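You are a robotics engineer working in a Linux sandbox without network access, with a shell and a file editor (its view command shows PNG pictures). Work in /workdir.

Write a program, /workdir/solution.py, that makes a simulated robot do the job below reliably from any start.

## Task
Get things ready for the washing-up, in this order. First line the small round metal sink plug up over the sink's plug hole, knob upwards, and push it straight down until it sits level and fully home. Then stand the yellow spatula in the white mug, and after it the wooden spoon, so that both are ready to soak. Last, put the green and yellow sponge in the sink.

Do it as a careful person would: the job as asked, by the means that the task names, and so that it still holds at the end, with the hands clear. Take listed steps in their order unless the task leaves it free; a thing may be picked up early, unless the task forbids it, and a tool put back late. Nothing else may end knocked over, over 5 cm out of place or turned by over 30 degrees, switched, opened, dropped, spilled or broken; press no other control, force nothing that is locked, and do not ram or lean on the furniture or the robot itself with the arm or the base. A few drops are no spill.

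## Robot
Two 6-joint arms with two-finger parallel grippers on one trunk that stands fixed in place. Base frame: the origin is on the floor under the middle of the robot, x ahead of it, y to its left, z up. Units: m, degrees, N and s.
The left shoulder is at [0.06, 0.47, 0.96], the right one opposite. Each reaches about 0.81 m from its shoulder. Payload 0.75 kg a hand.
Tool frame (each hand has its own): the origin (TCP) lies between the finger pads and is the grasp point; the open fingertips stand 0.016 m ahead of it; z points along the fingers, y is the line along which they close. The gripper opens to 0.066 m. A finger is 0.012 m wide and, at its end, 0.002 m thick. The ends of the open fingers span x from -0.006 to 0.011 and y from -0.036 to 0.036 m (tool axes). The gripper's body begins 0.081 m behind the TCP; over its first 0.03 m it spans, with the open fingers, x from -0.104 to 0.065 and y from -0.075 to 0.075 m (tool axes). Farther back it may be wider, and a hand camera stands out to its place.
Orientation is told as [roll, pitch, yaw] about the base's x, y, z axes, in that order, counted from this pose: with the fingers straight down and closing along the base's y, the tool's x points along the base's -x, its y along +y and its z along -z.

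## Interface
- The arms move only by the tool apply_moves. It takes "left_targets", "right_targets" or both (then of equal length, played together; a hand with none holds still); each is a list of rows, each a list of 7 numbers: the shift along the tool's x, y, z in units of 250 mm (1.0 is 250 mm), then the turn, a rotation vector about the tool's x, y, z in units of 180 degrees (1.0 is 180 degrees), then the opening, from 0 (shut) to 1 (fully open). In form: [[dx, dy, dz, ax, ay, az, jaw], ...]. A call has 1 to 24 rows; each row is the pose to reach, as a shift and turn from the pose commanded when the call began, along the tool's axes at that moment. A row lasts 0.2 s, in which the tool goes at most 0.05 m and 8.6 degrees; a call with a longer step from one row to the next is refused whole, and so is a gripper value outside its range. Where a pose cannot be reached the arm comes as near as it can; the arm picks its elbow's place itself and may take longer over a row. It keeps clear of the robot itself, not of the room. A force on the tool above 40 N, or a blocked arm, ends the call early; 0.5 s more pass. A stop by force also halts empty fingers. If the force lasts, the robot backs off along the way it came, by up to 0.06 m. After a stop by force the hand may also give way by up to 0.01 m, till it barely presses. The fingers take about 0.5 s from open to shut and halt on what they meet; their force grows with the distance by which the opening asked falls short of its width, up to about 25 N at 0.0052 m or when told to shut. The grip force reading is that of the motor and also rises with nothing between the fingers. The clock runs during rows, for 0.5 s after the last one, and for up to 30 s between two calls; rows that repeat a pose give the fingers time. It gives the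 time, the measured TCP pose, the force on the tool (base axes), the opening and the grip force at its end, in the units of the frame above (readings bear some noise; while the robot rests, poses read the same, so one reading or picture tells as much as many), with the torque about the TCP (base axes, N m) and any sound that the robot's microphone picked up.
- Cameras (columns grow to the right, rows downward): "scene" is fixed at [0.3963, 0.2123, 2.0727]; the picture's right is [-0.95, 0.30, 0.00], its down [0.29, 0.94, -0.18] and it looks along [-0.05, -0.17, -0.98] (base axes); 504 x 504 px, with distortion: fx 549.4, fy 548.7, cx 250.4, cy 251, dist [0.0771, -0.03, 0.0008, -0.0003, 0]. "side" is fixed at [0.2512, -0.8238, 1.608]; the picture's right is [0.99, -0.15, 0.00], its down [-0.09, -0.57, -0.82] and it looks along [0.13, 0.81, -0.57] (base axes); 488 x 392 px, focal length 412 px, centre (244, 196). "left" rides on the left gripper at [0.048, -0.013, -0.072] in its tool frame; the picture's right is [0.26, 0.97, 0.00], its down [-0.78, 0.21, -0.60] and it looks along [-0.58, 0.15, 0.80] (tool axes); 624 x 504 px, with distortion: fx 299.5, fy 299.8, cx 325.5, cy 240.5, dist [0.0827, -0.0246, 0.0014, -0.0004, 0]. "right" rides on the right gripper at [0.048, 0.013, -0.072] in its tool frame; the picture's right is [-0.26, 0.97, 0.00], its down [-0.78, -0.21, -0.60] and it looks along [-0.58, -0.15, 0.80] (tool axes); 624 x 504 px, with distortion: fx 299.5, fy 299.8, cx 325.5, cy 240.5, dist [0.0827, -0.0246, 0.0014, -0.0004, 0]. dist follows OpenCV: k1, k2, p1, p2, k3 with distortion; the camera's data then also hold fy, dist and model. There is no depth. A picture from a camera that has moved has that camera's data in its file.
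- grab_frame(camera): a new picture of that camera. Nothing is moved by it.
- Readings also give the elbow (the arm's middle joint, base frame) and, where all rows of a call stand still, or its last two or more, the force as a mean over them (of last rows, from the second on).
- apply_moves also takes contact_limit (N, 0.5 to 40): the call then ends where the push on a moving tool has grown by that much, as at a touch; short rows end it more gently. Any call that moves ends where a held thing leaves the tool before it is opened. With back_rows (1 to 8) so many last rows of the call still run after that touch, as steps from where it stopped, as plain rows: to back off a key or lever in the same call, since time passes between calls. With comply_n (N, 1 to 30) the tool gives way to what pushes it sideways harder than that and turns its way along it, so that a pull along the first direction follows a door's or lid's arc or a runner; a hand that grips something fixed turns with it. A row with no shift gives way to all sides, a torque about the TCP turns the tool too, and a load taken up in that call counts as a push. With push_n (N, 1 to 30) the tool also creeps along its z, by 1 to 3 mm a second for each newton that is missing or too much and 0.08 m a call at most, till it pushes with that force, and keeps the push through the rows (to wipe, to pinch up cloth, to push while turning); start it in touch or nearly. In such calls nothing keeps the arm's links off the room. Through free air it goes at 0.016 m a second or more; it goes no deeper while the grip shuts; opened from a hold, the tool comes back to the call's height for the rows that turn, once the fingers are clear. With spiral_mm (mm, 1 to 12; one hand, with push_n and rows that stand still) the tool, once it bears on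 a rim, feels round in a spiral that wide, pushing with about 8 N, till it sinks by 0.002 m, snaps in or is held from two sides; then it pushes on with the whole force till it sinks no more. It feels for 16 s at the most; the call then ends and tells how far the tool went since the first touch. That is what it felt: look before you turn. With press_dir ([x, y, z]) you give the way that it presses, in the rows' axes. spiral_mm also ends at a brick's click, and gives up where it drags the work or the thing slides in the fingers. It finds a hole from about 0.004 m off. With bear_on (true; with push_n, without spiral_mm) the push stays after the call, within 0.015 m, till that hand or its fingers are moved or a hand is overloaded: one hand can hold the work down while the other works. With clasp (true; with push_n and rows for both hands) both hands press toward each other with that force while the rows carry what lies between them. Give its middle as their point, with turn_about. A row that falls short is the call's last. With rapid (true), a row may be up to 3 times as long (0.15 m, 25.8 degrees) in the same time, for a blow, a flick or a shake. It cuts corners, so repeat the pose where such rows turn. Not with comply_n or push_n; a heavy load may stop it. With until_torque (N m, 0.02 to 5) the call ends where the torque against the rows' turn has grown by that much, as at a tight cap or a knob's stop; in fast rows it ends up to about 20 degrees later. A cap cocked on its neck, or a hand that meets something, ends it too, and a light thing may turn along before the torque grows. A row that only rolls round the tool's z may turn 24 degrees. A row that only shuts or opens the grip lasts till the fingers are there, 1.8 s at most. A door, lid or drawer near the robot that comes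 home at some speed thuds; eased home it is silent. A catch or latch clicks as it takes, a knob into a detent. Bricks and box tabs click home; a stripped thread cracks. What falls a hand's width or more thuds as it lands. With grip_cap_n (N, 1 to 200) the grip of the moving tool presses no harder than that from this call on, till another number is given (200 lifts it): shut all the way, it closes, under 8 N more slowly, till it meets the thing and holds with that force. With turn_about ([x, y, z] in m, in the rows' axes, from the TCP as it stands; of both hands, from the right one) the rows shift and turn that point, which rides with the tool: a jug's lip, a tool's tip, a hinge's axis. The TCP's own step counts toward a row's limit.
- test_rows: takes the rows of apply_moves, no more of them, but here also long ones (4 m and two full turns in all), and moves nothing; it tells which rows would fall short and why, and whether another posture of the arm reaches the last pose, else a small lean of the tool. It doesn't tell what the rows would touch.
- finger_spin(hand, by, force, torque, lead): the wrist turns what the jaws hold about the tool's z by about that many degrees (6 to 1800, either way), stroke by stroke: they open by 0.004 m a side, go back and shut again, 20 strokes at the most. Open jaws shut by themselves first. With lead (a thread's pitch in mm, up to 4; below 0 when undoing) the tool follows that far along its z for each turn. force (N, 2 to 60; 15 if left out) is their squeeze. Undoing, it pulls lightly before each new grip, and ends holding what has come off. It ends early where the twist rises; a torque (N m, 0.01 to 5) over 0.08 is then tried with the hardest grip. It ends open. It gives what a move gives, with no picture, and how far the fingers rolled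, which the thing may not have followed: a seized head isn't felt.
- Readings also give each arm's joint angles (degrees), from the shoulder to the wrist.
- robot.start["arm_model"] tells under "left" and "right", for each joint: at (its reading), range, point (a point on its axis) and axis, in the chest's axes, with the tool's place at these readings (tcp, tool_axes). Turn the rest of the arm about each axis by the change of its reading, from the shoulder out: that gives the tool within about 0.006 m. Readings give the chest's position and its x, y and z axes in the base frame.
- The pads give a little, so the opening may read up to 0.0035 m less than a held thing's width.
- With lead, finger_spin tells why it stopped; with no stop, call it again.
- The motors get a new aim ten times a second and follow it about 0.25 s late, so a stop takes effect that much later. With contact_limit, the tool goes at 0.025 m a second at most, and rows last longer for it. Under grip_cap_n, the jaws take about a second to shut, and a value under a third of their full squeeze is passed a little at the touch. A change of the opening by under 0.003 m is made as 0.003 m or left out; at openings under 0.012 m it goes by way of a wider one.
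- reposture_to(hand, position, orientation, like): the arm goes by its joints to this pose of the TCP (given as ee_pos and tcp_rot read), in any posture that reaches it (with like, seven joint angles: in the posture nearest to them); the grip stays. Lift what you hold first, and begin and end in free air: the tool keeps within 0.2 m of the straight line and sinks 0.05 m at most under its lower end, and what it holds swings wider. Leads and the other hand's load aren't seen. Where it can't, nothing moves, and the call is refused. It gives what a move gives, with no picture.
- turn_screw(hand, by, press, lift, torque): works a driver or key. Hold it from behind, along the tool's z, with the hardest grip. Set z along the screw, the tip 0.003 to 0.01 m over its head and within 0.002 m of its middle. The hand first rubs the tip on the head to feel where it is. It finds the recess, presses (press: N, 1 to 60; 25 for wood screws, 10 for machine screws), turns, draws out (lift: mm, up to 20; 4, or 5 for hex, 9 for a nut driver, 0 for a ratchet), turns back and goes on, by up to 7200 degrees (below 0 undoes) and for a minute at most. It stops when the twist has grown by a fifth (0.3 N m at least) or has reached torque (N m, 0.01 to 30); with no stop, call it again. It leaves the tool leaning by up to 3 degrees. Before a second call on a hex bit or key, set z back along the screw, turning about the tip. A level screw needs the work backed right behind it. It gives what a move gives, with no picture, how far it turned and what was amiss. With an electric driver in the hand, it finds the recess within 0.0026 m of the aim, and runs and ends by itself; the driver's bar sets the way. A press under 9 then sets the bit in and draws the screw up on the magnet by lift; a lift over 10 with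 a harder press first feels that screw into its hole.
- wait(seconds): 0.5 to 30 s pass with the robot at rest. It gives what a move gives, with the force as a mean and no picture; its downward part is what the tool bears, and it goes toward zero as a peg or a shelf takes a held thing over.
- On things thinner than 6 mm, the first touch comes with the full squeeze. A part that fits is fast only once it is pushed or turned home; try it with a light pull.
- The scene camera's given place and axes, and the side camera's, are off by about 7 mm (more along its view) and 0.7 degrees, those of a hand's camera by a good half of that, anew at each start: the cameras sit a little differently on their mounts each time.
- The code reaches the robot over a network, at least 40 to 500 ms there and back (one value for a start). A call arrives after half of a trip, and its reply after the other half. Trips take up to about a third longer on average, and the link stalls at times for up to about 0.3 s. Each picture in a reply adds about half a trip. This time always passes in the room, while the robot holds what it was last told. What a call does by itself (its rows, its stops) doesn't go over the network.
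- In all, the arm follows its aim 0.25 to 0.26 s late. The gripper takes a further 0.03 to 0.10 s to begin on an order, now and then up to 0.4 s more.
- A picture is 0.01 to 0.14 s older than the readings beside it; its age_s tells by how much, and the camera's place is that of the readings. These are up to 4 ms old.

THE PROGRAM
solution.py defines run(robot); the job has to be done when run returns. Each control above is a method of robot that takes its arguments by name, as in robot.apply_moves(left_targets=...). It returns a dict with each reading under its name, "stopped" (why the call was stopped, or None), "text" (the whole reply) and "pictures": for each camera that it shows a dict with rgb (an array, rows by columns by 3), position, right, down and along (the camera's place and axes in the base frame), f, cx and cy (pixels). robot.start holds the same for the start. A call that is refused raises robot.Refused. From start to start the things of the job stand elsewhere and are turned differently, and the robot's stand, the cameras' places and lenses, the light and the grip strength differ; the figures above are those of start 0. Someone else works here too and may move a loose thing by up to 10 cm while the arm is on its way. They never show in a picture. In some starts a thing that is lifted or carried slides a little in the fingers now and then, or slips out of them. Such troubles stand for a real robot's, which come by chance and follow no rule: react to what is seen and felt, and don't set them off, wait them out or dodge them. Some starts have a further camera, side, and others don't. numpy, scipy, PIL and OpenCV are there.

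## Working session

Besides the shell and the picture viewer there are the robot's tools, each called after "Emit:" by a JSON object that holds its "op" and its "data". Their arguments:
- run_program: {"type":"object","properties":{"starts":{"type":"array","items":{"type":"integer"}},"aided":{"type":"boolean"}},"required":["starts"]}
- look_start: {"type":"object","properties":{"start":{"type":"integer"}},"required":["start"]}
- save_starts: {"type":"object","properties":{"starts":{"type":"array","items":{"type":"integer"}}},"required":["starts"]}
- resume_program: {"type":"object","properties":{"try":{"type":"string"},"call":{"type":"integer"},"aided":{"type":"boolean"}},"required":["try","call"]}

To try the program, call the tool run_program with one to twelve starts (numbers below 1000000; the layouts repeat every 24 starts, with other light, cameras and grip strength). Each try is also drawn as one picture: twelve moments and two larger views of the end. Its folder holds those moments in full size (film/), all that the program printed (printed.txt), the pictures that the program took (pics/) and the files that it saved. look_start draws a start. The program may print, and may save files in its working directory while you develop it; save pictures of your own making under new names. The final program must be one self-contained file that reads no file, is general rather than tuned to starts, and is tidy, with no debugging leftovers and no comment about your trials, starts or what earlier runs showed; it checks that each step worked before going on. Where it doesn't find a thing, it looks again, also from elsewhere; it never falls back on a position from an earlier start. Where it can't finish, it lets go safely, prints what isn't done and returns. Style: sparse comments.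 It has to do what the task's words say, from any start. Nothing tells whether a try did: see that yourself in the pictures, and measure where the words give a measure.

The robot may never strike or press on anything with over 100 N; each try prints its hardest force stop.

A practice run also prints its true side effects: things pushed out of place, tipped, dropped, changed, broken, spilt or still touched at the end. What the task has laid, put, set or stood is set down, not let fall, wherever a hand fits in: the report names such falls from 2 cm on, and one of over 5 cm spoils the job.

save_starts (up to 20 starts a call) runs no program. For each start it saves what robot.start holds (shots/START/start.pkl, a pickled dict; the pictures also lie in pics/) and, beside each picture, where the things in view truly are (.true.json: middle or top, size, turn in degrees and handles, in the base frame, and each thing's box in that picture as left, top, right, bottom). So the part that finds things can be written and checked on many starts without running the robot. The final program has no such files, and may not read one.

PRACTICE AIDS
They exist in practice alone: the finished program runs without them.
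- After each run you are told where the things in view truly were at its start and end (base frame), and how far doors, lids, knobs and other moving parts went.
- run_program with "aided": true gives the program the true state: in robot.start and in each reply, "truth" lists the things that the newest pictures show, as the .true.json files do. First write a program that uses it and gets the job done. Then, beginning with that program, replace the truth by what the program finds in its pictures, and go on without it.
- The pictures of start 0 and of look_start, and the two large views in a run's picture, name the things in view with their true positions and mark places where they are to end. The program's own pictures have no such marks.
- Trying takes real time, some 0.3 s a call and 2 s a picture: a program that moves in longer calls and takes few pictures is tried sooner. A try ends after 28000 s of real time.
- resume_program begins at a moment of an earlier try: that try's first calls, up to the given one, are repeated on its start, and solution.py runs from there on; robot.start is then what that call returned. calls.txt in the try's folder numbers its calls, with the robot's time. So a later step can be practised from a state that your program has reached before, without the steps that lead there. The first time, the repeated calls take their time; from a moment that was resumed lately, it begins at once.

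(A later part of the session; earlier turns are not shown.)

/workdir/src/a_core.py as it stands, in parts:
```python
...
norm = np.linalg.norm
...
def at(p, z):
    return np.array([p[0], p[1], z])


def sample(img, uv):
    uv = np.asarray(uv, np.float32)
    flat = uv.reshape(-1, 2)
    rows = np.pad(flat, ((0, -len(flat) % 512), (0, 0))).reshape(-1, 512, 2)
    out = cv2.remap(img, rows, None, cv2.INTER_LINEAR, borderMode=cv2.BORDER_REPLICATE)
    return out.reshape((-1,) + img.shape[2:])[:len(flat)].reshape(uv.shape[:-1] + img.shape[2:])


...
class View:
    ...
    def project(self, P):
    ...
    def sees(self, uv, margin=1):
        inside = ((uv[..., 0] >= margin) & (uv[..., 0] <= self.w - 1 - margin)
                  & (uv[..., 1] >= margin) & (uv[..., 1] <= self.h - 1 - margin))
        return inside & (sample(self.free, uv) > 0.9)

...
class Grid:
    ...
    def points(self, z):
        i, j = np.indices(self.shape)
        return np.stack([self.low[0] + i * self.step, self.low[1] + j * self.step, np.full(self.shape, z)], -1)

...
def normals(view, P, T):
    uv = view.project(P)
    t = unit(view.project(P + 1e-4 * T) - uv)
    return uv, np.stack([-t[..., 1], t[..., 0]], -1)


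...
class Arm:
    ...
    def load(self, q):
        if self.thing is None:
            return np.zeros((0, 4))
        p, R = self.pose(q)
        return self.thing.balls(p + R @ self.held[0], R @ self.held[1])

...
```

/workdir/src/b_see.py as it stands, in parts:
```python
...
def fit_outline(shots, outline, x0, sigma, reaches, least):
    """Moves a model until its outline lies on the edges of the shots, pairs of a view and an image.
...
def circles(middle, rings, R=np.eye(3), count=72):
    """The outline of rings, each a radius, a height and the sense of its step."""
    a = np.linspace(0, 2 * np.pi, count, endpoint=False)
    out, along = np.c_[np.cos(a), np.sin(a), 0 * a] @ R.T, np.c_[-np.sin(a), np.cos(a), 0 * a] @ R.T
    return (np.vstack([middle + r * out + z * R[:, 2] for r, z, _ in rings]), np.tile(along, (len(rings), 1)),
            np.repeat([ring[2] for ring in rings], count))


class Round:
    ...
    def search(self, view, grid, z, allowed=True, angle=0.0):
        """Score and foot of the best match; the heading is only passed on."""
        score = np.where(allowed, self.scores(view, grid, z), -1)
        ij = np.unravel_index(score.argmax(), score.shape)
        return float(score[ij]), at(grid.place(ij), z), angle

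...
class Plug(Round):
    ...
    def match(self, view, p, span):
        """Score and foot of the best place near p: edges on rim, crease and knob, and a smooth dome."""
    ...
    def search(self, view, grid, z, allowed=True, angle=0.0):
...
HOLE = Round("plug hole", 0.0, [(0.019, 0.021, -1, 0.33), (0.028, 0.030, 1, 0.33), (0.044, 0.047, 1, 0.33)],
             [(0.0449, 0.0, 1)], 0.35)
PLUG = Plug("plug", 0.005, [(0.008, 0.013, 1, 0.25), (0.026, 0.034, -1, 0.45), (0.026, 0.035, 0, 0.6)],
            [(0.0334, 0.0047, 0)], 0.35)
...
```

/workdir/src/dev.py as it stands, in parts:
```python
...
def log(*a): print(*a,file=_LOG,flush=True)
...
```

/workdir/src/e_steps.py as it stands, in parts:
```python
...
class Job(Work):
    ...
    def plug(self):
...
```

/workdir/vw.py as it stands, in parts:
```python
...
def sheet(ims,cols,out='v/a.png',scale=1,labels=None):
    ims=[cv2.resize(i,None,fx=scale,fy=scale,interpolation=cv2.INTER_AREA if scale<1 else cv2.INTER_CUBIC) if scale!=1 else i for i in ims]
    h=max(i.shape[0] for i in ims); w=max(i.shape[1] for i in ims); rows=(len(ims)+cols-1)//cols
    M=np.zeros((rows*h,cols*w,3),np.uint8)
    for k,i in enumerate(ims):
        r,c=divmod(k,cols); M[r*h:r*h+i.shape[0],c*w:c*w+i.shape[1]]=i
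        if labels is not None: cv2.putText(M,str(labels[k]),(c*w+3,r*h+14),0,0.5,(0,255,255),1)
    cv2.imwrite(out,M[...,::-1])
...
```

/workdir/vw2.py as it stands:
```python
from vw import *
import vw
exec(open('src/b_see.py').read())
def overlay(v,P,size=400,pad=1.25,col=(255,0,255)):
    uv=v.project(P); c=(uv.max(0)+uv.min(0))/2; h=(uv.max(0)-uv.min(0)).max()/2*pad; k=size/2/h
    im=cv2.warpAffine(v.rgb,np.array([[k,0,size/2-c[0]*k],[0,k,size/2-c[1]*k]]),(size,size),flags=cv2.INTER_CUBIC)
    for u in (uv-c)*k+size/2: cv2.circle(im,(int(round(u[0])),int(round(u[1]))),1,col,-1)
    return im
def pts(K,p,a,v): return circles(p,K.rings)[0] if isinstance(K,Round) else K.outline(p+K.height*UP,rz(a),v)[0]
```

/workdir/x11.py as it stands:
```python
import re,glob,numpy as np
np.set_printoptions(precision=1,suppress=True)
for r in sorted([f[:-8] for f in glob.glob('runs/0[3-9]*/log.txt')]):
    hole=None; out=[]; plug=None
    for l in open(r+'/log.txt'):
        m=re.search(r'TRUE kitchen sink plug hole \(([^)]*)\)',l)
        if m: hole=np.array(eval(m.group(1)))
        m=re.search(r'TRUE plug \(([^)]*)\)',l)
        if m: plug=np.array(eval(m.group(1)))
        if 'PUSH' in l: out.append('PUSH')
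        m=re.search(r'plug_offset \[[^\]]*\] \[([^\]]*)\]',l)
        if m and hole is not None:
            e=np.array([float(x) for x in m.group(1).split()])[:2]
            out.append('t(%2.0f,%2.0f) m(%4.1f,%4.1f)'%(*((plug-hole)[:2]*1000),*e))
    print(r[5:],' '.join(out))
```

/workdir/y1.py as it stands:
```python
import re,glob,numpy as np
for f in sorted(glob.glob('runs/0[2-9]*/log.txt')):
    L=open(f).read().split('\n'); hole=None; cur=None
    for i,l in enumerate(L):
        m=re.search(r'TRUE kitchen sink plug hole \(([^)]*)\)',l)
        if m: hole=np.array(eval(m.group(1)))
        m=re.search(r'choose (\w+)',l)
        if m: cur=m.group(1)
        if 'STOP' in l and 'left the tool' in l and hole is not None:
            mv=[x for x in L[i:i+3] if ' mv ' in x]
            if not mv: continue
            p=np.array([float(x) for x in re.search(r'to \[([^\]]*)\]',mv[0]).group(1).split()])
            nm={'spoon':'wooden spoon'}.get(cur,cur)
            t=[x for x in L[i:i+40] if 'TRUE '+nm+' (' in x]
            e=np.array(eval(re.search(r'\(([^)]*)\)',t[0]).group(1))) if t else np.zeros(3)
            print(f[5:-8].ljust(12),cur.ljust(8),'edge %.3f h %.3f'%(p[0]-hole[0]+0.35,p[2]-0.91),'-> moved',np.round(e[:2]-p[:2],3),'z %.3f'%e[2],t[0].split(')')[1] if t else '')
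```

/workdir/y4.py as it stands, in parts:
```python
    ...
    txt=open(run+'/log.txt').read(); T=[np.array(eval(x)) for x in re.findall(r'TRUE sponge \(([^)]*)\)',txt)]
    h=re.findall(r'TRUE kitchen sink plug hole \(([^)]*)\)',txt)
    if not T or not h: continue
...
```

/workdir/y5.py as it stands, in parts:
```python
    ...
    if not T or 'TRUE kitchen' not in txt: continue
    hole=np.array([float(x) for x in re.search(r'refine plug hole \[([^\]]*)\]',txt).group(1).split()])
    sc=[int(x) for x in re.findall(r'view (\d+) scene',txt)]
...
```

```bash
cd /workdir; python3 x11.py | grep -E "^042" | cut -c1-260; python3 y1.py | grep ^042; grep -n -E "view .* right|plug_offset|TRUE plug|refine plug hole|match |PUSH" runs/042_start103/log.txt | sed -n 14,70p | cut -c1-130
```

```text
042_start100 t(-2, 1) m(-3.1, 0.5) PUSH t(-1, 2) m(-2.3, 0.4)
042_start101 t( 6, 0) m( 3.5, 0.5) t( 4, 0) m( 1.3, 0.8) PUSH t( 3, 0) m( 2.4,-0.9)
042_start102 t(-2, 0) m(-2.7, 0.9) PUSH t(-1, 1) m(-2.6, 0.5)
042_start103 t( 6,-5) m( 3.7,-0.7) t( 3,-6) m( 1.0,-1.0) PUSH t( 3,-6) m( 0.5,-1.5)
042_start104 t(-3, 1) m(-2.3, 0.1) PUSH t(-2, 1) m(-3.1,-0.1)
042_start105 t( 2, 0) m(-0.7, 0.4) PUSH t( 2, 0) m(-0.0,-0.4)
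042_start106 t(-2,-1) m(-3.3,-0.2) PUSH t( 0, 0) m(-0.3, 0.6)
042_start107 t(-2, 1) m(-1.3, 1.0) PUSH t(-1, 0) m(-2.8,-0.7)
042_start108 t(-3, 2) m(-4.1, 1.3) t(-1, 2) m( 0.5, 2.6) t(-1,-1) m( 0.8,-0.7) PUSH t(-1,-2) m(-0.4, 0.0)
042_start82 t(-1, 0) m( 0.1, 1.7) PUSH t(-2,-1) m(-4.6,-1.2) t( 1,-1) m( 4.2,-0.1) t(-3,-1) m(-5.4,-1.0) t( 0,-1) m( 0.4,-0.7) PUSH t( 0,-1) m(-2.3,-2.7)
042_start92 t( 1,-2) m( 1.7,-0.6) PUSH t( 1, 1) m( 0.6, 0.6)
042_start99 t( 0,-3) m( 0.6,-2.7) t( 0,-2) m(-1.3,-0.8) PUSH t( 0,-2) m(-1.6,-1.6)
042_start103 spatula  edge 0.150 h 0.059 -> moved [-0.009  0.085] z 0.913  -93.0 0
042_start103 spatula  edge 0.266 h 0.170 -> moved [-0.002  0.026] z 1.003  8.0 55
042_start82  plug     edge 0.051 h 0.075 -> moved [0.001 0.003] z 0.923  -102.0 0
042_start82  plug     edge 0.258 h 0.067 -> moved [-0.042 -0.02 ] z 0.753  -126.0 0
042_start92  spoon    edge 0.042 h 0.143 -> moved [ 0.006 -0.018] z 0.918  82.0 0
042_start92  spoon    edge 0.038 h 0.063 -> moved [0.005 0.009] z 0.918  80.0 13
85:   match 0.43 [ 0.5931 -0.2228  0.7357] span 0.007
86:   plug_offset [ 0.5894 -0.2221  0.7357] [ 3.7 -0.7  0. ]
90:      TRUE plug (0.576, -0.216, 0.754) -167.0 0
91:  view 10 right t 84.4  fixed False tcp [ 0.5879 -0.2246  0.7701] innov [ 0.2  0.1 -0.2] [ 0.  -0.1  0. ]
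92:   refine plug hole [ 0.5891 -0.222   0.735 ] 0 fits 0.37 seen 0.72
93:   match 0.40 [ 0.5904 -0.2231  0.7357] span 0.007
94:   plug_offset [ 0.5894 -0.2221  0.7357] [ 1. -1.  0.]
97:   press PUSH at [ 0.5879 -0.2246  0.77  ]
102:      TRUE plug (0.576, -0.216, 0.753) -167.0 0
103:  view 11 right t 95.2  fixed False tcp [ 0.574  -0.2304  0.8354] innov [-0.2 -0.1  0.2] [ 0. -0.  0.]
104:   refine plug hole [ 0.5893 -0.2214  0.7347] 0 fits 0.57 seen 1.00
105:   match 0.47 [ 0.5898 -0.2229  0.7347] span 0.05
106:   plug_offset [ 0.5893 -0.2214  0.7347] [ 0.5 -1.5  0. ]
221:  view 31 right t 212.8  fixed True tcp [0.3369 0.0711 1.1399] innov [-1.2  1.  -0.8] [-0.1 -0.2 -0.1]
228:  view 32 right t 216.5  fixed True tcp [0.3367 0.0716 1.1399] innov [-0.5  0.3  0. ] [ 0.  -0.1 -0.1]
235:  view 33 right t 221.1  fixed True tcp [0.3367 0.0721 1.14  ] innov [-0.3  0.3  0.1] [-0.  -0.  -0.1]
241:  view 34 right t 225.5  fixed True tcp [0.3368 0.0724 1.1399] innov [-0.1  0.2  0.4] [ 0.  -0.1 -0. ]
251:  view 36 right t 244.2  fixed True tcp [0.4305 0.0409 1.1633] innov [0.6 0.7 0. ] [-0.1 -0.1  0.1]
326:  view 49 right t 305.6  fixed True tcp [0.3361 0.0713 1.1442] innov [-1.3  0.3  0.7] [-0.1 -0.2 -0.1]
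333:  view 50 right t 309.7  fixed True tcp [0.3366 0.0715 1.1436] innov [-0.1  0.1 -0.4] [-0.  -0.1  0. ]
340:  view 51 right t 314.4  fixed True tcp [0.3359 0.0718 1.1439] innov [-0.8  0.1  0.3] [-0. -0.  0.]
346:  view 52 right t 319.0  fixed True tcp [0.3356 0.0718 1.1438] innov [-0.8 -0.1  0.4] [-0. -0. -0.]
353:  view 53 right t 325.7  fixed True tcp [0.3355 0.0721 1.1435] innov [-0.8  0.   0.3] [-0.  -0.1 -0. ]
371:  view 57 right t 344.9  fixed True tcp [ 0.2786 -0.3615  1.0667] innov [-0.6 -1.7  1.2] [-0.1  0.1 -0.4]
380:  view 58 right t 349.1  fixed False tcp [ 0.2645 -0.3649  1.0037] innov [-0.2 -0.  -0.3] [-0.   0.1  0. ]
389:  view 59 right t 352.5  fixed False tcp [ 0.2663 -0.3664  0.9685] innov [-0.1 -0.1 -0.3] [ 0. -0. -0.]
```

```bash
cd /workdir && cat > z10.py <<'E'
from vw2 import *
import re,sys
def seatviews(run):
    out=[];k=None
    for l in open(f'runs/{run}/log.txt'):
        m=re.search(r'view (\d+) right',l)
        if m: k=int(m.group(1))
        m=re.search(r'plug_offset \[([^\]]*)\] \[([^\]]*)\]',l)
        if m: out.append((k,np.array(m.group(1).split(),float),np.array(m.group(2).split(),float)/1000))
    return out
if __name__=='__main__':
  ims=[];lab=[]
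  for run in ('042_start103','040_start84','042_start100'):
    k,hole,off=seatviews(run)[-1]; v=load(f'runs/{run}/view_{k:03d}.pkl')
    P=np.r_[circles(hole,HOLE.rings,count=40)[0],circles(hole+off,PLUG.rings,count=40)[0]]
    ims.append(overlay(v,P,400,1.3)); lab.append(run)
  for run in ('042_start103','040_start84','042_start100'):
    k,hole,off=seatviews(run)[0]; v=load(f'runs/{run}/view_{k-1:03d}.pkl')
    ims.append(overlay(v,circles(hole,HOLE.rings,count=40)[0],400,1.3)); lab.append(run)
  sheet(ims,3,labels=lab)
E
python3 z10.py; for r in 042_start103 040_start84; do grep -E "plug hole" runs/$r/log.txt | cut -c1-100; done
```

```text
      TRUE kitchen sink plug hole (0.573, -0.21, 0.74) -90.0 None
   search plug hole 0.86 [ 0.59  -0.224  0.74 ] 0
   refine plug hole [ 0.5903 -0.2234  0.74  ] 0 fits 1.00 seen 1.00
   search plug hole 0.34 [ 0.5883 -0.2224  0.74  ] 0
   refine plug hole [ 0.5894 -0.2221  0.7357] 0 fits 0.49 seen 0.71
   refine plug hole [ 0.5891 -0.222   0.735 ] 0 fits 0.37 seen 0.72
   refine plug hole [ 0.5893 -0.2214  0.7347] 0 fits 0.57 seen 1.00
      TRUE kitchen sink plug hole (0.623, -0.211, 0.74) -90.0 None
   search plug hole 0.85 [ 0.614 -0.24   0.74 ] 0
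   refine plug hole [ 0.6141 -0.2388  0.74  ] 0 fits 1.00 seen 1.00
   search plug hole 0.33 [ 0.6166 -0.2333  0.74  ] 0
   refine plug hole [ 0.6194 -0.2347  0.7333] 0 fits 0.44 seen 0.62
   refine plug hole [ 0.6207 -0.2349  0.7315] 0 fits 0.35 seen 0.71
   refine plug hole [ 0.6205 -0.235   0.7314] 0 fits 0.36 seen 0.69
   refine plug hole [ 0.6206 -0.2341  0.7339] 0 fits 0.54 seen 1.00
```

View /workdir/v/a.png

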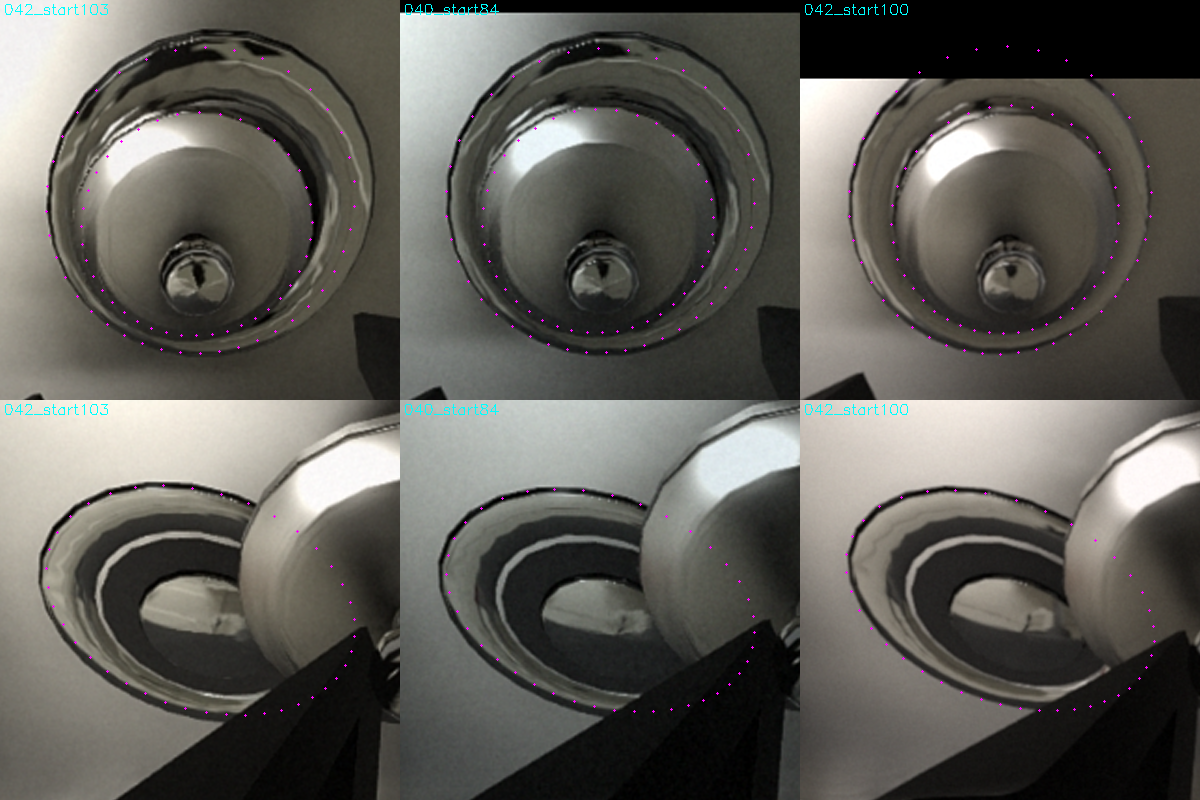

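```bash
cd /workdir && cat > z11.py <<'E'
from vw2 import *
import re,sys,glob
def cases():
    out=[]
    for f in sorted(glob.glob('runs/03[6-9]*/log.txt')+glob.glob('runs/04*/log.txt')):
        k=None; hole=plug=None; prior=None; last=None
        for l in open(f):
            m=re.search(r'TRUE kitchen sink plug hole \(([^)]*)\)',l)
            if m: hole=np.array(eval(m.group(1)))
            m=re.search(r'TRUE plug \(([^)]*)\)',l)
            if m: plug=np.array(eval(m.group(1)))
            m=re.search(r'view (\d+) right',l)
            if m: k=int(m.group(1)); prior=last
            m=re.search(r'refine plug hole \[([^\]]*)\]',l)
            if m: last=np.array(m.group(1).split(),float)
            m=re.search(r'match \S+ \[([^\]]*)\] span (\S+)',l)
            if m: span=float(m.group(2)); near=np.array(m.group(1).split(),float)
            m=re.search(r'plug_offset \[([^\]]*)\] \[([^\]]*)\]',l)
            if m and hole is not None: out.append(dict(run=f[5:-8],k=k,prior=prior,span=span,near=near,old=np.array(m.group(2).split(),float)[:2],true=(plug-hole)[:2]*1000,oldhole=np.array(m.group(1).split(),float),pz=plug[2]))
    return out
C=cases()
for c in C: c['v']=load(f"runs/{c['run']}/view_{c['k']:03d}.pkl")
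def flange(view,p,prof):
    down,right=np.gradient(np.log(view.grey+12))
    flat=Grid((-0.009,-0.009),(0.009,0.009),0.0007).points(0).reshape(-1,3); ray=(p-view.p)/(p-view.p)[2]
    shifts=(flat+np.arange(-0.009,0.0091,0.0015)[:,None,None]*ray).reshape(-1,3); score=0
    for radius,edge,rough,sense in prof:
        P,T,_=circles(p,[(radius,0,0)],count=48); n=normals(view,P,T)[1]; uv=view.project(P+shifts[:,None])
        a,b,seen=sample(right,uv),sample(down,uv),view.sees(uv)
        across,along,power=a*n[:,0]+b*n[:,1],a*n[:,1]-b*n[:,0],a*a+b*b
        value=edge*((across*np.abs(across) if sense else across**2)-along**2)/(power+0.02**2)+rough*power/(power+0.04**2)
        score+=(value*seen).sum(1)/np.maximum(seen.sum(1),24)
    return float(score.max()),p+shifts[score.argmax()]
def report(name,E):
    E=np.array(E); d=norm(E,axis=1)
    for span in (0.007,0.05):
        i=np.array([c['span']==span for c in C]); print(name,span,i.sum(),'mean',E[i].mean(0).round(2),'sd',E[i].std(0).round(2),'pct',np.percentile(d[i],[50,90,97,100]).round(1))
if __name__=='__main__':
  report('old',[c['old']-c['true'] for c in C])
  for prof in ([(0.0449,0.6,0,1),(0.0475,0,-0.4,0)],):
    E=[];E2=[];S=[]
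    for c in C:
        v=c['v']; s,h=flange(v,c['prior'],prof); c['s']=s
        E.append((PLUG.match(v,at(c['near'],h[2]),0.007)[1]-h)[:2]*1000-c['true'])
        h2,fits,seen=fit_outline([(v,np.log(v.grey+12))],lambda x,_:circles(x,HOLE.rings),h,[0.01,0.01,0.004],(0.001,0.0007),0.025)
        E2.append((PLUG.match(v,at(c['near'],h2[2]),0.007)[1]-h2)[:2]*1000-c['true']); S.append((s,fits,h2[2]-c['oldhole'][2]))
    report('new',E); report('new+fit',E2); print(np.percentile(S,[0,3,50,97,100],axis=0).T)
    for c,e,s in zip(C,E2,S):
        if norm(e)>3: print(c['run'],c['k'],c['span'],e.round(1),'true',c['true'].round(),'pz',c['pz'],np.round(s,3))
E
time python3 z11.py
```

```text
old 0.007 114 mean [-0.38  0.38] sd [1.53 1.1 ] pct [1.4 2.8 4.6 5.4]
old 0.05 74 mean [-0.79 -0.23] sd [1.16 1.07] pct [1.5 2.6 3.  5.1]
new 0.007 114 mean [-0.16  0.25] sd [1.89 1.13] pct [ 1.4  3.2  4.2 13.4]
new 0.05 74 mean [-0.32 -0.24] sd [1.31 0.93] pct [1.4 2.5 2.7 3.3]
new+fit 0.007 114 mean [-0.21  0.24] sd [1.74 0.84] pct [ 1.2  2.4  3.6 12.8]
new+fit 0.05 74 mean [-0.53 -0.4 ] sd [1.14 0.84] pct [1.3 2.2 2.7 3.5]
[[ 0.1666  0.2196  0.4337  0.5239  0.5393]
 [ 0.3846  0.5902  0.9101  1.      1.    ]
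 [-0.0077 -0.0001  0.      0.005   0.009 ]]
036_start57 11 0.05 [-2.8 -2.1] true [1. 1.] pz 0.753 [0.526 0.972 0.   ]
037_start60 13 0.007 [-3. -2.] true [2. 3.] pz 0.753 [ 0.411  0.886 -0.   ]
039_start77 10 0.007 [-3.4  0.9] true [0. 0.] pz 0.753 [ 0.387  0.881 -0.   ]
040_start91 11 0.007 [-3.6  0.9] true [ 0. -1.] pz 0.754 [ 0.282  0.628 -0.002]
040_start97 13 0.007 [-4.1 -1.3] true [8. 1.] pz 0.753 [0.267 0.524 0.003]
042_start105 9 0.007 [-12.3   3.6] true [2. 0.] pz 0.754 [ 0.199  0.385 -0.008]
042_start82 21 0.007 [3.2 0.9] true [ 1. -1.] pz 0.757 [ 0.33   0.792 -0.   ]
real	0m23.447s
user	0m21.381s
sys	0m3.374s
```

```bash
cd /workdir && ls && wc -l src/*.py && cat z11.py
```

```text
__pycache__
lay.pkl
lay.py
m1.py
mk.sh
mont.py
mounts.pkl
o1
o2
off.py
pics
runs
shots
sm.sh
solution.py
src
src_bak1
src_bak2
src_bak3
src_bak4
src_bak5
start0
sub.py
summ.py
t1.py
t10.py
t11.py
t12.py
t13.py
t14.py
t15.py
t16.py
t17.py
t18.py
t19.py
t2.py
t3.py
t4.py
t5.py
t6.py
t7.py
t8.py
t9.py
u1.py
u2.py
u3.py
u4.py
v
vw.py
vw2.py
w1.py
w2.py
w3.py
x1.py
x10.py
x11.py
x12.py
x13.py
x14.py
x15.py
x16.py
x17.py
x2.py
x3.py
x4.py
x5.py
x6.py
x7.py
x8.py
x9.py
y1.py
y2.py
y3.py
y4.py
y5.py
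y6.py
y7.py
z1.py
z10.py
z11.py
z2.py
z3.py
z4.py
z5.py
z6.py
z7.py
z8.py
z9.py
   573 src/a_core.py
   311 src/b_see.py
    37 src/base0.py
    60 src/bk.py
    65 src/c_room.py
   246 src/d_job.py
    72 src/dev.py
   470 src/e_steps.py
    19 src/exp1.py
    15 src/exp10.py
    26 src/exp11.py
    24 src/exp12.py
    44 src/exp13.py
    16 src/exp14.py
     6 src/exp15.py
    34 src/exp2.py
    26 src/exp3.py
    29 src/exp4.py
    41 src/exp5.py
    17 src/exp6.py
    13 src/exp7.py
    32 src/exp8.py
    19 src/exp9.py
    23 src/kin0.py
    68 src/vis0.py
  2286 total
from vw2 import *
import re,sys,glob
def cases():
    out=[]
    for f in sorted(glob.glob('runs/03[6-9]*/log.txt')+glob.glob('runs/04*/log.txt')):
        k=None; hole=plug=None; prior=None; last=None
        for l in open(f):
            m=re.search(r'TRUE kitchen sink plug hole \(([^)]*)\)',l)
            if m: hole=np.array(eval(m.group(1)))
            m=re.search(r'TRUE plug \(([^)]*)\)',l)
            if m: plug=np.array(eval(m.group(1)))
            m=re.search(r'view (\d+) right',l)
            if m: k=int(m.group(1)); prior=last
            m=re.search(r'refine plug hole \[([^\]]*)\]',l)
            if m: last=np.array(m.group(1).split(),float)
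            m=re.search(r'match \S+ \[([^\]]*)\] span (\S+)',l)
            if m: span=float(m.group(2)); near=np.array(m.group(1).split(),float)
            m=re.search(r'plug_offset \[([^\]]*)\] \[([^\]]*)\]',l)
            if m and hole is not None: out.append(dict(run=f[5:-8],k=k,prior=prior,span=span,near=near,old=np.array(m.group(2).split(),float)[:2],true=(plug-hole)[:2]*1000,oldhole=np.array(m.group(1).split(),float),pz=plug[2]))
    return out
C=cases()
for c in C: c['v']=load(f"runs/{c['run']}/view_{c['k']:03d}.pkl")
def flange(view,p,prof):
    down,right=np.gradient(np.log(view.grey+12))
    flat=Grid((-0.009,-0.009),(0.009,0.009),0.0007).points(0).reshape(-1,3); ray=(p-view.p)/(p-view.p)[2]
    shifts=(flat+np.arange(-0.009,0.0091,0.0015)[:,None,None]*ray).reshape(-1,3); score=0
    for radius,edge,rough,sense in prof:
        P,T,_=circles(p,[(radius,0,0)],count=48); n=normals(view,P,T)[1]; uv=view.project(P+shifts[:,None])
        a,b,seen=sample(right,uv),sample(down,uv),view.sees(uv)
        across,along,power=a*n[:,0]+b*n[:,1],a*n[:,1]-b*n[:,0],a*a+b*b
        value=edge*((across*np.abs(across) if sense else across**2)-along**2)/(power+0.02**2)+rough*power/(power+0.04**2)
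        score+=(value*seen).sum(1)/np.maximum(seen.sum(1),24)
    return float(score.max()),p+shifts[score.argmax()]
def report(name,E):
    E=np.array(E); d=norm(E,axis=1)
    for span in (0.007,0.05):
        i=np.array([c['span']==span for c in C]); print(name,span,i.sum(),'mean',E[i].mean(0).round(2),'sd',E[i].std(0).round(2),'pct',np.percentile(d[i],[50,90,97,100]).round(1))
if __name__=='__main__':
  report('old',[c['old']-c['true'] for c in C])
  for prof in ([(0.0449,0.6,0,1),(0.0475,0,-0.4,0)],):
    E=[];E2=[];S=[]
    for c in C:
        v=c['v']; s,h=flange(v,c['prior'],prof); c['s']=s
        E.append((PLUG.match(v,at(c['near'],h[2]),0.007)[1]-h)[:2]*1000-c['true'])
        h2,fits,seen=fit_outline([(v,np.log(v.grey+12))],lambda x,_:circles(x,HOLE.rings),h,[0.01,0.01,0.004],(0.001,0.0007),0.025)
        E2.append((PLUG.match(v,at(c['near'],h2[2]),0.007)[1]-h2)[:2]*1000-c['true']); S.append((s,fits,h2[2]-c['oldhole'][2]))
    report('new',E); report('new+fit',E2); print(np.percentile(S,[0,3,50,97,100],axis=0).T)
    for c,e,s in zip(C,E2,S):
        if norm(e)>3: print(c['run'],c['k'],c['span'],e.round(1),'true',c['true'].round(),'pz',c['pz'],np.round(s,3))
```

```bash
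cd /workdir && cat src/b_see.py
```

```text
# ---------------------------------------------------------------- finding things

def ramp(x, low, high):
    return np.clip((x - low) / (high - low), 0, 1)


def stone_tone(view, grid):
    """The usual log colour of the worktop, against which other colours are judged."""
    plan, ok = view.plan(grid, TOP)
    ok &= cv2.erode((speckle(plan) > 0.06).astype(np.uint8), np.ones((7, 7), np.uint8)) > 0
    return np.median(np.log(blur(plan, 1.5) + 8)[ok], axis=0) if ok.sum() > 200 else None


def hues(view):
    g = np.log(blur(view.rgb, 0.6) + 8) - view.tone.astype(np.float32)
    return g[..., 0] - g[..., 1], g[..., 2] - g[..., 1], g[..., 1]


def yellow(view, shade=0.0):
    red, blue, light = hues(view)
    deep = ramp(-blue, 0.2, 0.6) * ramp(-red, -0.25, -0.08) * ramp(red, -0.55, -0.35) * ramp(light + shade, -0.3, 0.1)
    glaring = ramp(-blue, 0.06, 0.2) * ramp(-red, 0.03, 0.09) * ramp(red, -0.3, -0.2) * ramp(light, 0.55, 0.75)
    return np.maximum(deep, glaring)


def wooden(view, shade=0.4):
    red, blue, light = hues(view)
    return (ramp(red, 0.0, 0.09) * ramp(red - blue, 0.12, 0.32) * ramp(blue, -0.9, -0.65)
            * ramp(light + shade, -0.4, 0.1))


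def green(view):
    red, blue, light = hues(view)
    return ramp(-red, 0.25, 0.38) * ramp(-blue, -0.35, -0.15) * ramp(blue, -1.0, -0.7) * ramp(light, -1.2, -0.8)


def foam(view):
    return ramp(yellow(view, 0.4), 0.1, 0.5)


def fit_outline(shots, outline, x0, sigma, reaches, least):
    """Moves a model until its outline lies on the edges of the shots, pairs of a view and an image.

    outline(x, view) gives points, tangents and the sense of the step. Also gives the share of the
    visible outline that fits, and the share of the outline that is visible.
    """
    x0, sigma = np.array(x0, float), np.array(sigma, float)
    x, fits, seen = x0, 0.0, 0.0
    for reach in reaches:
        edges, visible = [], []
        for view, img in shots:
            P, T, sense = outline(x, view)
            uv, n = normals(view, P, T)
            pixels = max(2.0, reach * view.K[0, 0] / norm(P.mean(0) - view.p))
            e, ok = edge_points(img, uv, n, pixels, least, sense)
            visible.append(view.sees(uv, 3) & view.sees(e, 3))
            edges.append((view, e, n, ok & visible[-1]))

        def misfit(x):
            off = [((e - view.project(outline(x, view)[0])) * n).sum(1)[ok] for view, e, n, ok in edges]
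            return np.concatenate(off)

        def weighted(x):
            off, soft = misfit(x), max(0.7, pixels / 4)
            return np.r_[np.sign(off) * soft * np.sqrt(np.log1p((off / soft) ** 2)), (x - x0) / sigma]

        visible = np.concatenate(visible)
        if sum(edge[3].sum() for edge in edges) < 8:
            return x0, 0.0, visible.mean()
        x = least_squares(weighted, x, x_scale=sigma, max_nfev=20).x
        fits, seen = (np.abs(misfit(x)) < max(1.0, pixels / 2.5)).sum() / visible.sum(), visible.mean()
    return x, fits, seen


def circles(middle, rings, R=np.eye(3), count=72):
    """The outline of rings, each a radius, a height and the sense of its step."""
    a = np.linspace(0, 2 * np.pi, count, endpoint=False)
    out, along = np.c_[np.cos(a), np.sin(a), 0 * a] @ R.T, np.c_[-np.sin(a), np.cos(a), 0 * a] @ R.T
    return (np.vstack([middle + r * out + z * R[:, 2] for r, z, _ in rings]), np.tile(along, (len(rings), 1)),
            np.repeat([ring[2] for ring in rings], count))


class Round:
    """A round thing, known by the bands in which the brightness rises (1), falls (-1) or just steps (0)."""

    step, length = 0.002, 0.1

    def __init__(self, name, height, bands, rings, least):
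        self.name, self.height, self.bands, self.rings, self.least = name, height, bands, rings, least

    def scores(self, view, grid, z):
        plan, ok = view.plan(grid, z + self.height)
        a, b = np.gradient(blur(np.log(plan.astype(np.float32).mean(2) + 12), 0.0012 / grid.step))
        size = np.hypot(a, b) + 13 * grid.step
        a, b = a / size * ok, b / size * ok
        h = int(0.05 / grid.step)
        i, j = np.mgrid[-h:h + 1, -h:h + 1]
        r, t = np.hypot(i, j) * grid.step, np.arctan2(j, i)
        signed, plain = np.zeros(r.shape), np.zeros(r.shape)
        for inner, outer, sense, weight in self.bands:
            w = ramp(r, inner - grid.step, inner) * ramp(-r, -outer - grid.step, -outer)
            signed += w / w.sum() * weight * sense
            plain += w / w.sum() * weight * (sense == 0)
        parts = ((a, signed * np.cos(t)), (b, signed * np.sin(t)),
                 (a * a - b * b, plain * np.cos(2 * t)), (2 * a * b, plain * np.sin(2 * t)))
        return sum(cv2.filter2D(f, -1, k.astype(np.float32), borderType=cv2.BORDER_CONSTANT) for f, k in parts)

    def search(self, view, grid, z, allowed=True, angle=0.0):
        """Score and foot of the best match; the heading is only passed on."""
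        score = np.where(allowed, self.scores(view, grid, z), -1)
        ij = np.unravel_index(score.argmax(), score.shape)
        return float(score[ij]), at(grid.place(ij), z), angle

    def refine(self, view, p, angle, slack):
        p, fits, seen = fit_outline([(view, np.log(view.grey + 12))], lambda x, _: circles(x, self.rings), p,
                                    [0.01, 0.01, slack], (0.004, 0.002, 0.001), 0.025)
        return p, angle, fits, seen


class Plug(Round):
    # Rings: radius, height, and the weights of an edge along the ring and of roughness on it.
    PROFILE = [(0.0334, 0.0047, 0.43, 0), (0.0268, 0.008, 0.23, 0), (0.022, 0.009, 0, -0.17),
               (0.018, 0.0098, 0, -0.17), (0.014, 0.0105, 0, -0.17), (0.0098, 0.021, 0.33, 0), (0.005, 0.026, 0, 0.15)]

    def balls(self, foot, R):
        return np.array([[*(foot + R @ (0.026 * heading(a) + 0.008 * UP)), 0.008] for a in rad(np.arange(0, 360, 45))])

    def match(self, view, p, span):
        """Score and foot of the best place near p: edges on rim, crease and knob, and a smooth dome."""
        down, right = np.gradient(np.log(view.grey + 12))
        step = 0.0007 if span < 0.02 else 0.0012
        shifts = Grid((-span, -span), (span, span), step).points(0).reshape(-1, 3)
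        knob, score = p + 0.021 * UP, 0
        for radius, z, edge, rough in self.PROFILE:
            P, T, _ = circles(p, [(radius, z, 0)], count=48)
            clear = (z > 0.02) | (norm(cross(P - knob, unit(knob - view.p)), axis=1) > 0.0125)
            n = normals(view, P[clear], T[clear])[1]
            uv = view.project(P[clear] + shifts[:, None])
            a, b, seen = sample(right, uv), sample(down, uv), view.sees(uv)
            across, along, power = a * n[:, 0] + b * n[:, 1], a * n[:, 1] - b * n[:, 0], a * a + b * b
            value = edge * (across ** 2 - along ** 2) / (power + 0.02 ** 2) + rough * power / (power + 0.04 ** 2)
            score += (value * seen).sum(1) / np.maximum(seen.sum(1), 24 if edge else 12)
        return float(score.max()), p + shifts[score.argmax()]

    def search(self, view, grid, z, allowed=True, angle=0.0):
        score, found = np.where(allowed, self.scores(view, grid, z), -1).astype(np.float32), []
        for _ in range(4):
            i, j = np.unravel_index(score.argmax(), score.shape)
            fine, p = self.match(view, at(grid.place((i, j)), z), 0.008)
            found.append(((float(score[i, j]) + fine) / 2, p, angle))
            cv2.circle(score, (int(j), int(i)), int(0.015 / grid.step), -1, -1)
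        return max(found, key=lambda f: f[0])


class Long:
    """A flat lying thing, known by its colour and by its half width along its length, head first."""

    step = 0.003

    def __init__(self, name, height, thick, colour, table, least):
        self.name, self.height, self.thick, self.colour, self.least = name, height, thick, colour, least
        self.s, self.half = np.array(table, float).T / 1000
        self.length = self.s[-1]

    def width(self, s):
        return np.interp(s, self.s, self.half)

    def template(self, angle, step):
        h = int((self.length / 2 + 0.025) / step)
        i, j = np.mgrid[-h:h + 1, -h:h + 1] * step
        s = self.length / 2 - (i * np.cos(angle) + j * np.sin(angle))
        out = np.maximum(np.abs(j * np.cos(angle) - i * np.sin(angle)) - self.width(s),
                         np.maximum(-s, s - self.length))
        weight = np.minimum(1, 0.012 / self.width(s))
        inside, around = ramp(-out, 0, step) * weight, ramp(out, step, 2 * step) * ramp(-out, -0.014, -0.011)
        return (inside / inside.sum()).astype(np.float32), (around / around.sum()).astype(np.float32)

    def search(self, view, grid, z, allowed=True, angle=None):
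        """Score, middle of the foot and heading of the head of the best match, near the angle if given."""
        plan, ok = view.plan(grid, z + self.height, self.colour(view))
        within, without = (plan - 0.4) * ok, (plan - 0.6) * ok

        def best(angles):
            found = []
            for a in angles:
                inside, around = self.template(a, grid.step)
                score = np.where(allowed, cv2.filter2D(within, -1, inside, borderType=cv2.BORDER_CONSTANT)
                                 - 0.67 * cv2.filter2D(without, -1, around, borderType=cv2.BORDER_CONSTANT), -1)
                ij = np.unravel_index(score.argmax(), score.shape)
                found.append((float(score[ij]), at(grid.place(ij), z), float(wrap(a))))
            return max(found, key=lambda f: f[0])

        if angle is not None:
            return best(angle + rad(np.arange(-6, 6.1, 1)))
        angle = best(rad(np.arange(0, 360, 5)))[2]
        return best([angle + rad(a + b) for a in (0, 180) for b in np.arange(-3, 3.1, 1)])

    def axis(self, middle, R, s):
        return middle + np.multiply.outer(self.length / 2 - s, R[:, 0])

    def side(self, middle, R, view, s):
        """From the axis to the edge as the view sees it; R's x points to the head, its z is across the flat."""
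        _, y, z = unit(cross(view.p - middle, R[:, 0])) @ R
        a, b = self.width(s), np.full(len(s), self.thick)
        return np.c_[0 * a, a * a * y, b * b * z] @ R.T / np.hypot(a * y, b * z)[:, None]

    def outline(self, middle, R, view):
        s, ends = np.linspace(0.003, self.length - 0.003, int(self.length / 0.004)), np.array([0, self.length])
        axis = self.axis(middle, R, s)
        side, ahead, behind, cap = (self.side(middle, R, view, t) for t in (s, s + 0.001, s - 0.001, ends))
        slope = (ahead - behind) / 0.002
        caps = self.axis(middle, R, ends)[:, None] + cap[:, None] * np.linspace(-0.8, 0.8, 11)[:, None]
        T = np.r_[slope - R[:, 0], slope + R[:, 0], np.repeat(cap * [[1], [-1]], 11, 0)]
        return np.r_[axis + side, axis - side, caps[0], caps[1]], unit(T), -1

    def refine(self, view, p, angle, slack):
        x, fits, seen = fit_outline([(view, self.colour(view))],
                                    lambda x, v: self.outline(x[:3] + self.height * UP, rz(x[3]), v),
                                    np.r_[p, angle], [0.01, 0.01, slack, 0.1], (0.005, 0.003, 0.002), 0.08)
        return x[:3], x[3], fits, seen

    def balls(self, middle, R):
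        s = np.linspace(0.6 * self.half.max(), self.length - max(0.008, 0.6 * self.half[-1]), int(self.length / 0.02))
        return np.c_[self.axis(middle, R, s), self.width(s)]

    def in_air(self, view, middle, R, pivot, slide):
        """Middle, axes and score of the thing where it may have slid so far and swung about the pivot."""
        img = self.colour(view, 0.8)

        def moved(x):
            E = turn(R @ x[3:])
            return pivot + E @ (middle + R @ x[:3] - pivot), E @ R

        soft, s = blur(img, 1.0), np.arange(0.002, self.length, 0.004)
        beyond = np.r_[-np.arange(0.004, 0.03, 0.002), self.length + np.arange(0.004, 0.03, 0.002)]
        weight = np.r_[np.ones(2 * len(s)), -np.ones(2 * len(s) + len(beyond))] / (2 * len(s))
        slides, depths = np.meshgrid(np.arange(-slide, slide + 0.001, 0.004), np.arange(-0.006, 0.007, 0.002))
        shifts = np.c_[slides.ravel(), 0 * slides.ravel(), depths.ravel()]
        found = []
        for swing in rad(np.arange(-45, 45.1, 1.0)):
            p, E = moved(np.r_[0, 0, 0, 0, swing, 0])
            axis, side = self.axis(p, E, s), self.side(p, E, view, s)
            out = side + 0.005 * unit(side)
            P = np.r_[axis + 0.6 * side, axis - 0.6 * side, axis + out, axis - out, self.axis(p, E, beyond)]
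            uv = view.project(P + (shifts @ E.T)[:, None])
            score = (sample(soft, uv) * view.sees(uv)) @ weight - 0.6 * norm(shifts, axis=1)
            found.append((float(score.max()), np.r_[shifts[score.argmax()], 0, swing, 0]))
        score, x = max(found, key=lambda f: f[0])
        x = fit_outline([(view, img)], lambda x, v: self.outline(*moved(x), v), x,
                        [0.0002 + slide / 9, 0.0002, 0.001, 0.03, 0.05, 0.002], (0.004, 0.002), 0.08)[0]
        return (*moved(x * [1, 0, 1, 0, 1, 0]), score)

    def in_mug(self, views, mug):
        """Middle, axes and score of the best match among the ways it can stand in the mug."""
        disc = Grid((-0.032, -0.032), (0.033, 0.033), 0.004).points(0).reshape(-1, 3)
        disc = disc[norm(disc, axis=1) < 0.033]
        tips = np.repeat(at(mug, BOTTOM) + disc, len(disc), 0)
        ups = unit(np.tile(at(mug, RIM) + disc, (len(disc), 1)) - tips)
        P = tips[:, None] + ups[:, None] * np.linspace(0.11, self.length - 0.03, 10)[:, None]
        total, count = 0, 0
        for view in views:
            uv = view.project(P)
            seen, img = view.sees(uv), self.colour(view, 0.8)
            total += (sample(np.minimum(1, 1.3 * blur(img, 1.0)), uv) * seen).sum(1)
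            count += seen.sum(1)
        score = total / np.maximum(count, 8 * len(views))
        k = score.argmax()
        z = unit(cross(cross(UP, ups[k] + [1e-6, 0, 0]), ups[k]))
        return tips[k] + ups[k] * self.length / 2, np.c_[-ups[k], cross(ups[k], z), z], float(score[k])


class Sponge(Long):
    """Lies with its green or its yellow face up, or stands on its side."""

    def __init__(self):
        flat, on_side = [(0, 30.5), (91, 30.5)], [(0, 16.5), (91, 16.5)]
        super().__init__("sponge", 0.032, 0.0005, green, flat, 0.6)
        self.looks = [Long(self.name, height, self.thick, colour, table, self.least) for height, colour, table in (
            (0.032, green, flat), (0.032, foam, flat),
            (0.058, lambda view: np.minimum(1, green(view) + foam(view)), on_side))]

    def search(self, *args):
        return max((look.search(*args) for look in self.looks), key=lambda found: found[0])

    def refine(self, *args):
        return max((look.refine(*args) for look in self.looks), key=lambda found: found[2])


def handle_side(view, p):
    """The heading of the handle of the mug that stands at p."""
    angles = rad(np.arange(0, 360, 6))
    along = np.array([heading(a) for a in angles])[:, None]
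    line = p + 0.075 * UP + along * np.linspace(0.052, 0.07, 6)[:, None]
    middle, a, b = (np.log(sample(view.grey, view.project(line + t * cross(UP, along))) + 12)
                    for t in (0, 0.015, -0.015))
    return angles[(middle.min(1) - (a + b).mean(1) / 2 + 0.5 * middle.mean(1)).argmax()]


HOLE = Round("plug hole", 0.0, [(0.019, 0.021, -1, 0.33), (0.028, 0.030, 1, 0.33), (0.044, 0.047, 1, 0.33)],
             [(0.0449, 0.0, 1)], 0.35)
PLUG = Plug("plug", 0.005, [(0.008, 0.013, 1, 0.25), (0.026, 0.034, -1, 0.45), (0.026, 0.035, 0, 0.6)],
            [(0.0334, 0.0047, 0)], 0.35)
MUG = Round("mug", 0.095, [(0.033, 0.035, 1, 0.4), (0.040, 0.042, -1, 0.4), (0.033, 0.042, 0, 0.3)],
            [(0.0353, 0.095, 1), (0.040, 0.095, -1)], 0.38)
SPATULA = Long("spatula", 0.0035, 0.0025, yellow, [(0, 16), (6, 22), (63, 22), (68, 16), (69, 8), (174, 6),
                                                   (179, 11), (189, 15), (199, 11), (204, 3)], 0.5)
SPOON = Long("spoon", 0.007, 0.0055, wooden, [(0, 3), (4, 10), (12, 17), (26, 22.5), (43, 24.5), (60, 22.5),
                                              (74, 17), (82, 10), (88, 6), (299, 6)], 0.55)
SPONGE = Sponge()
```

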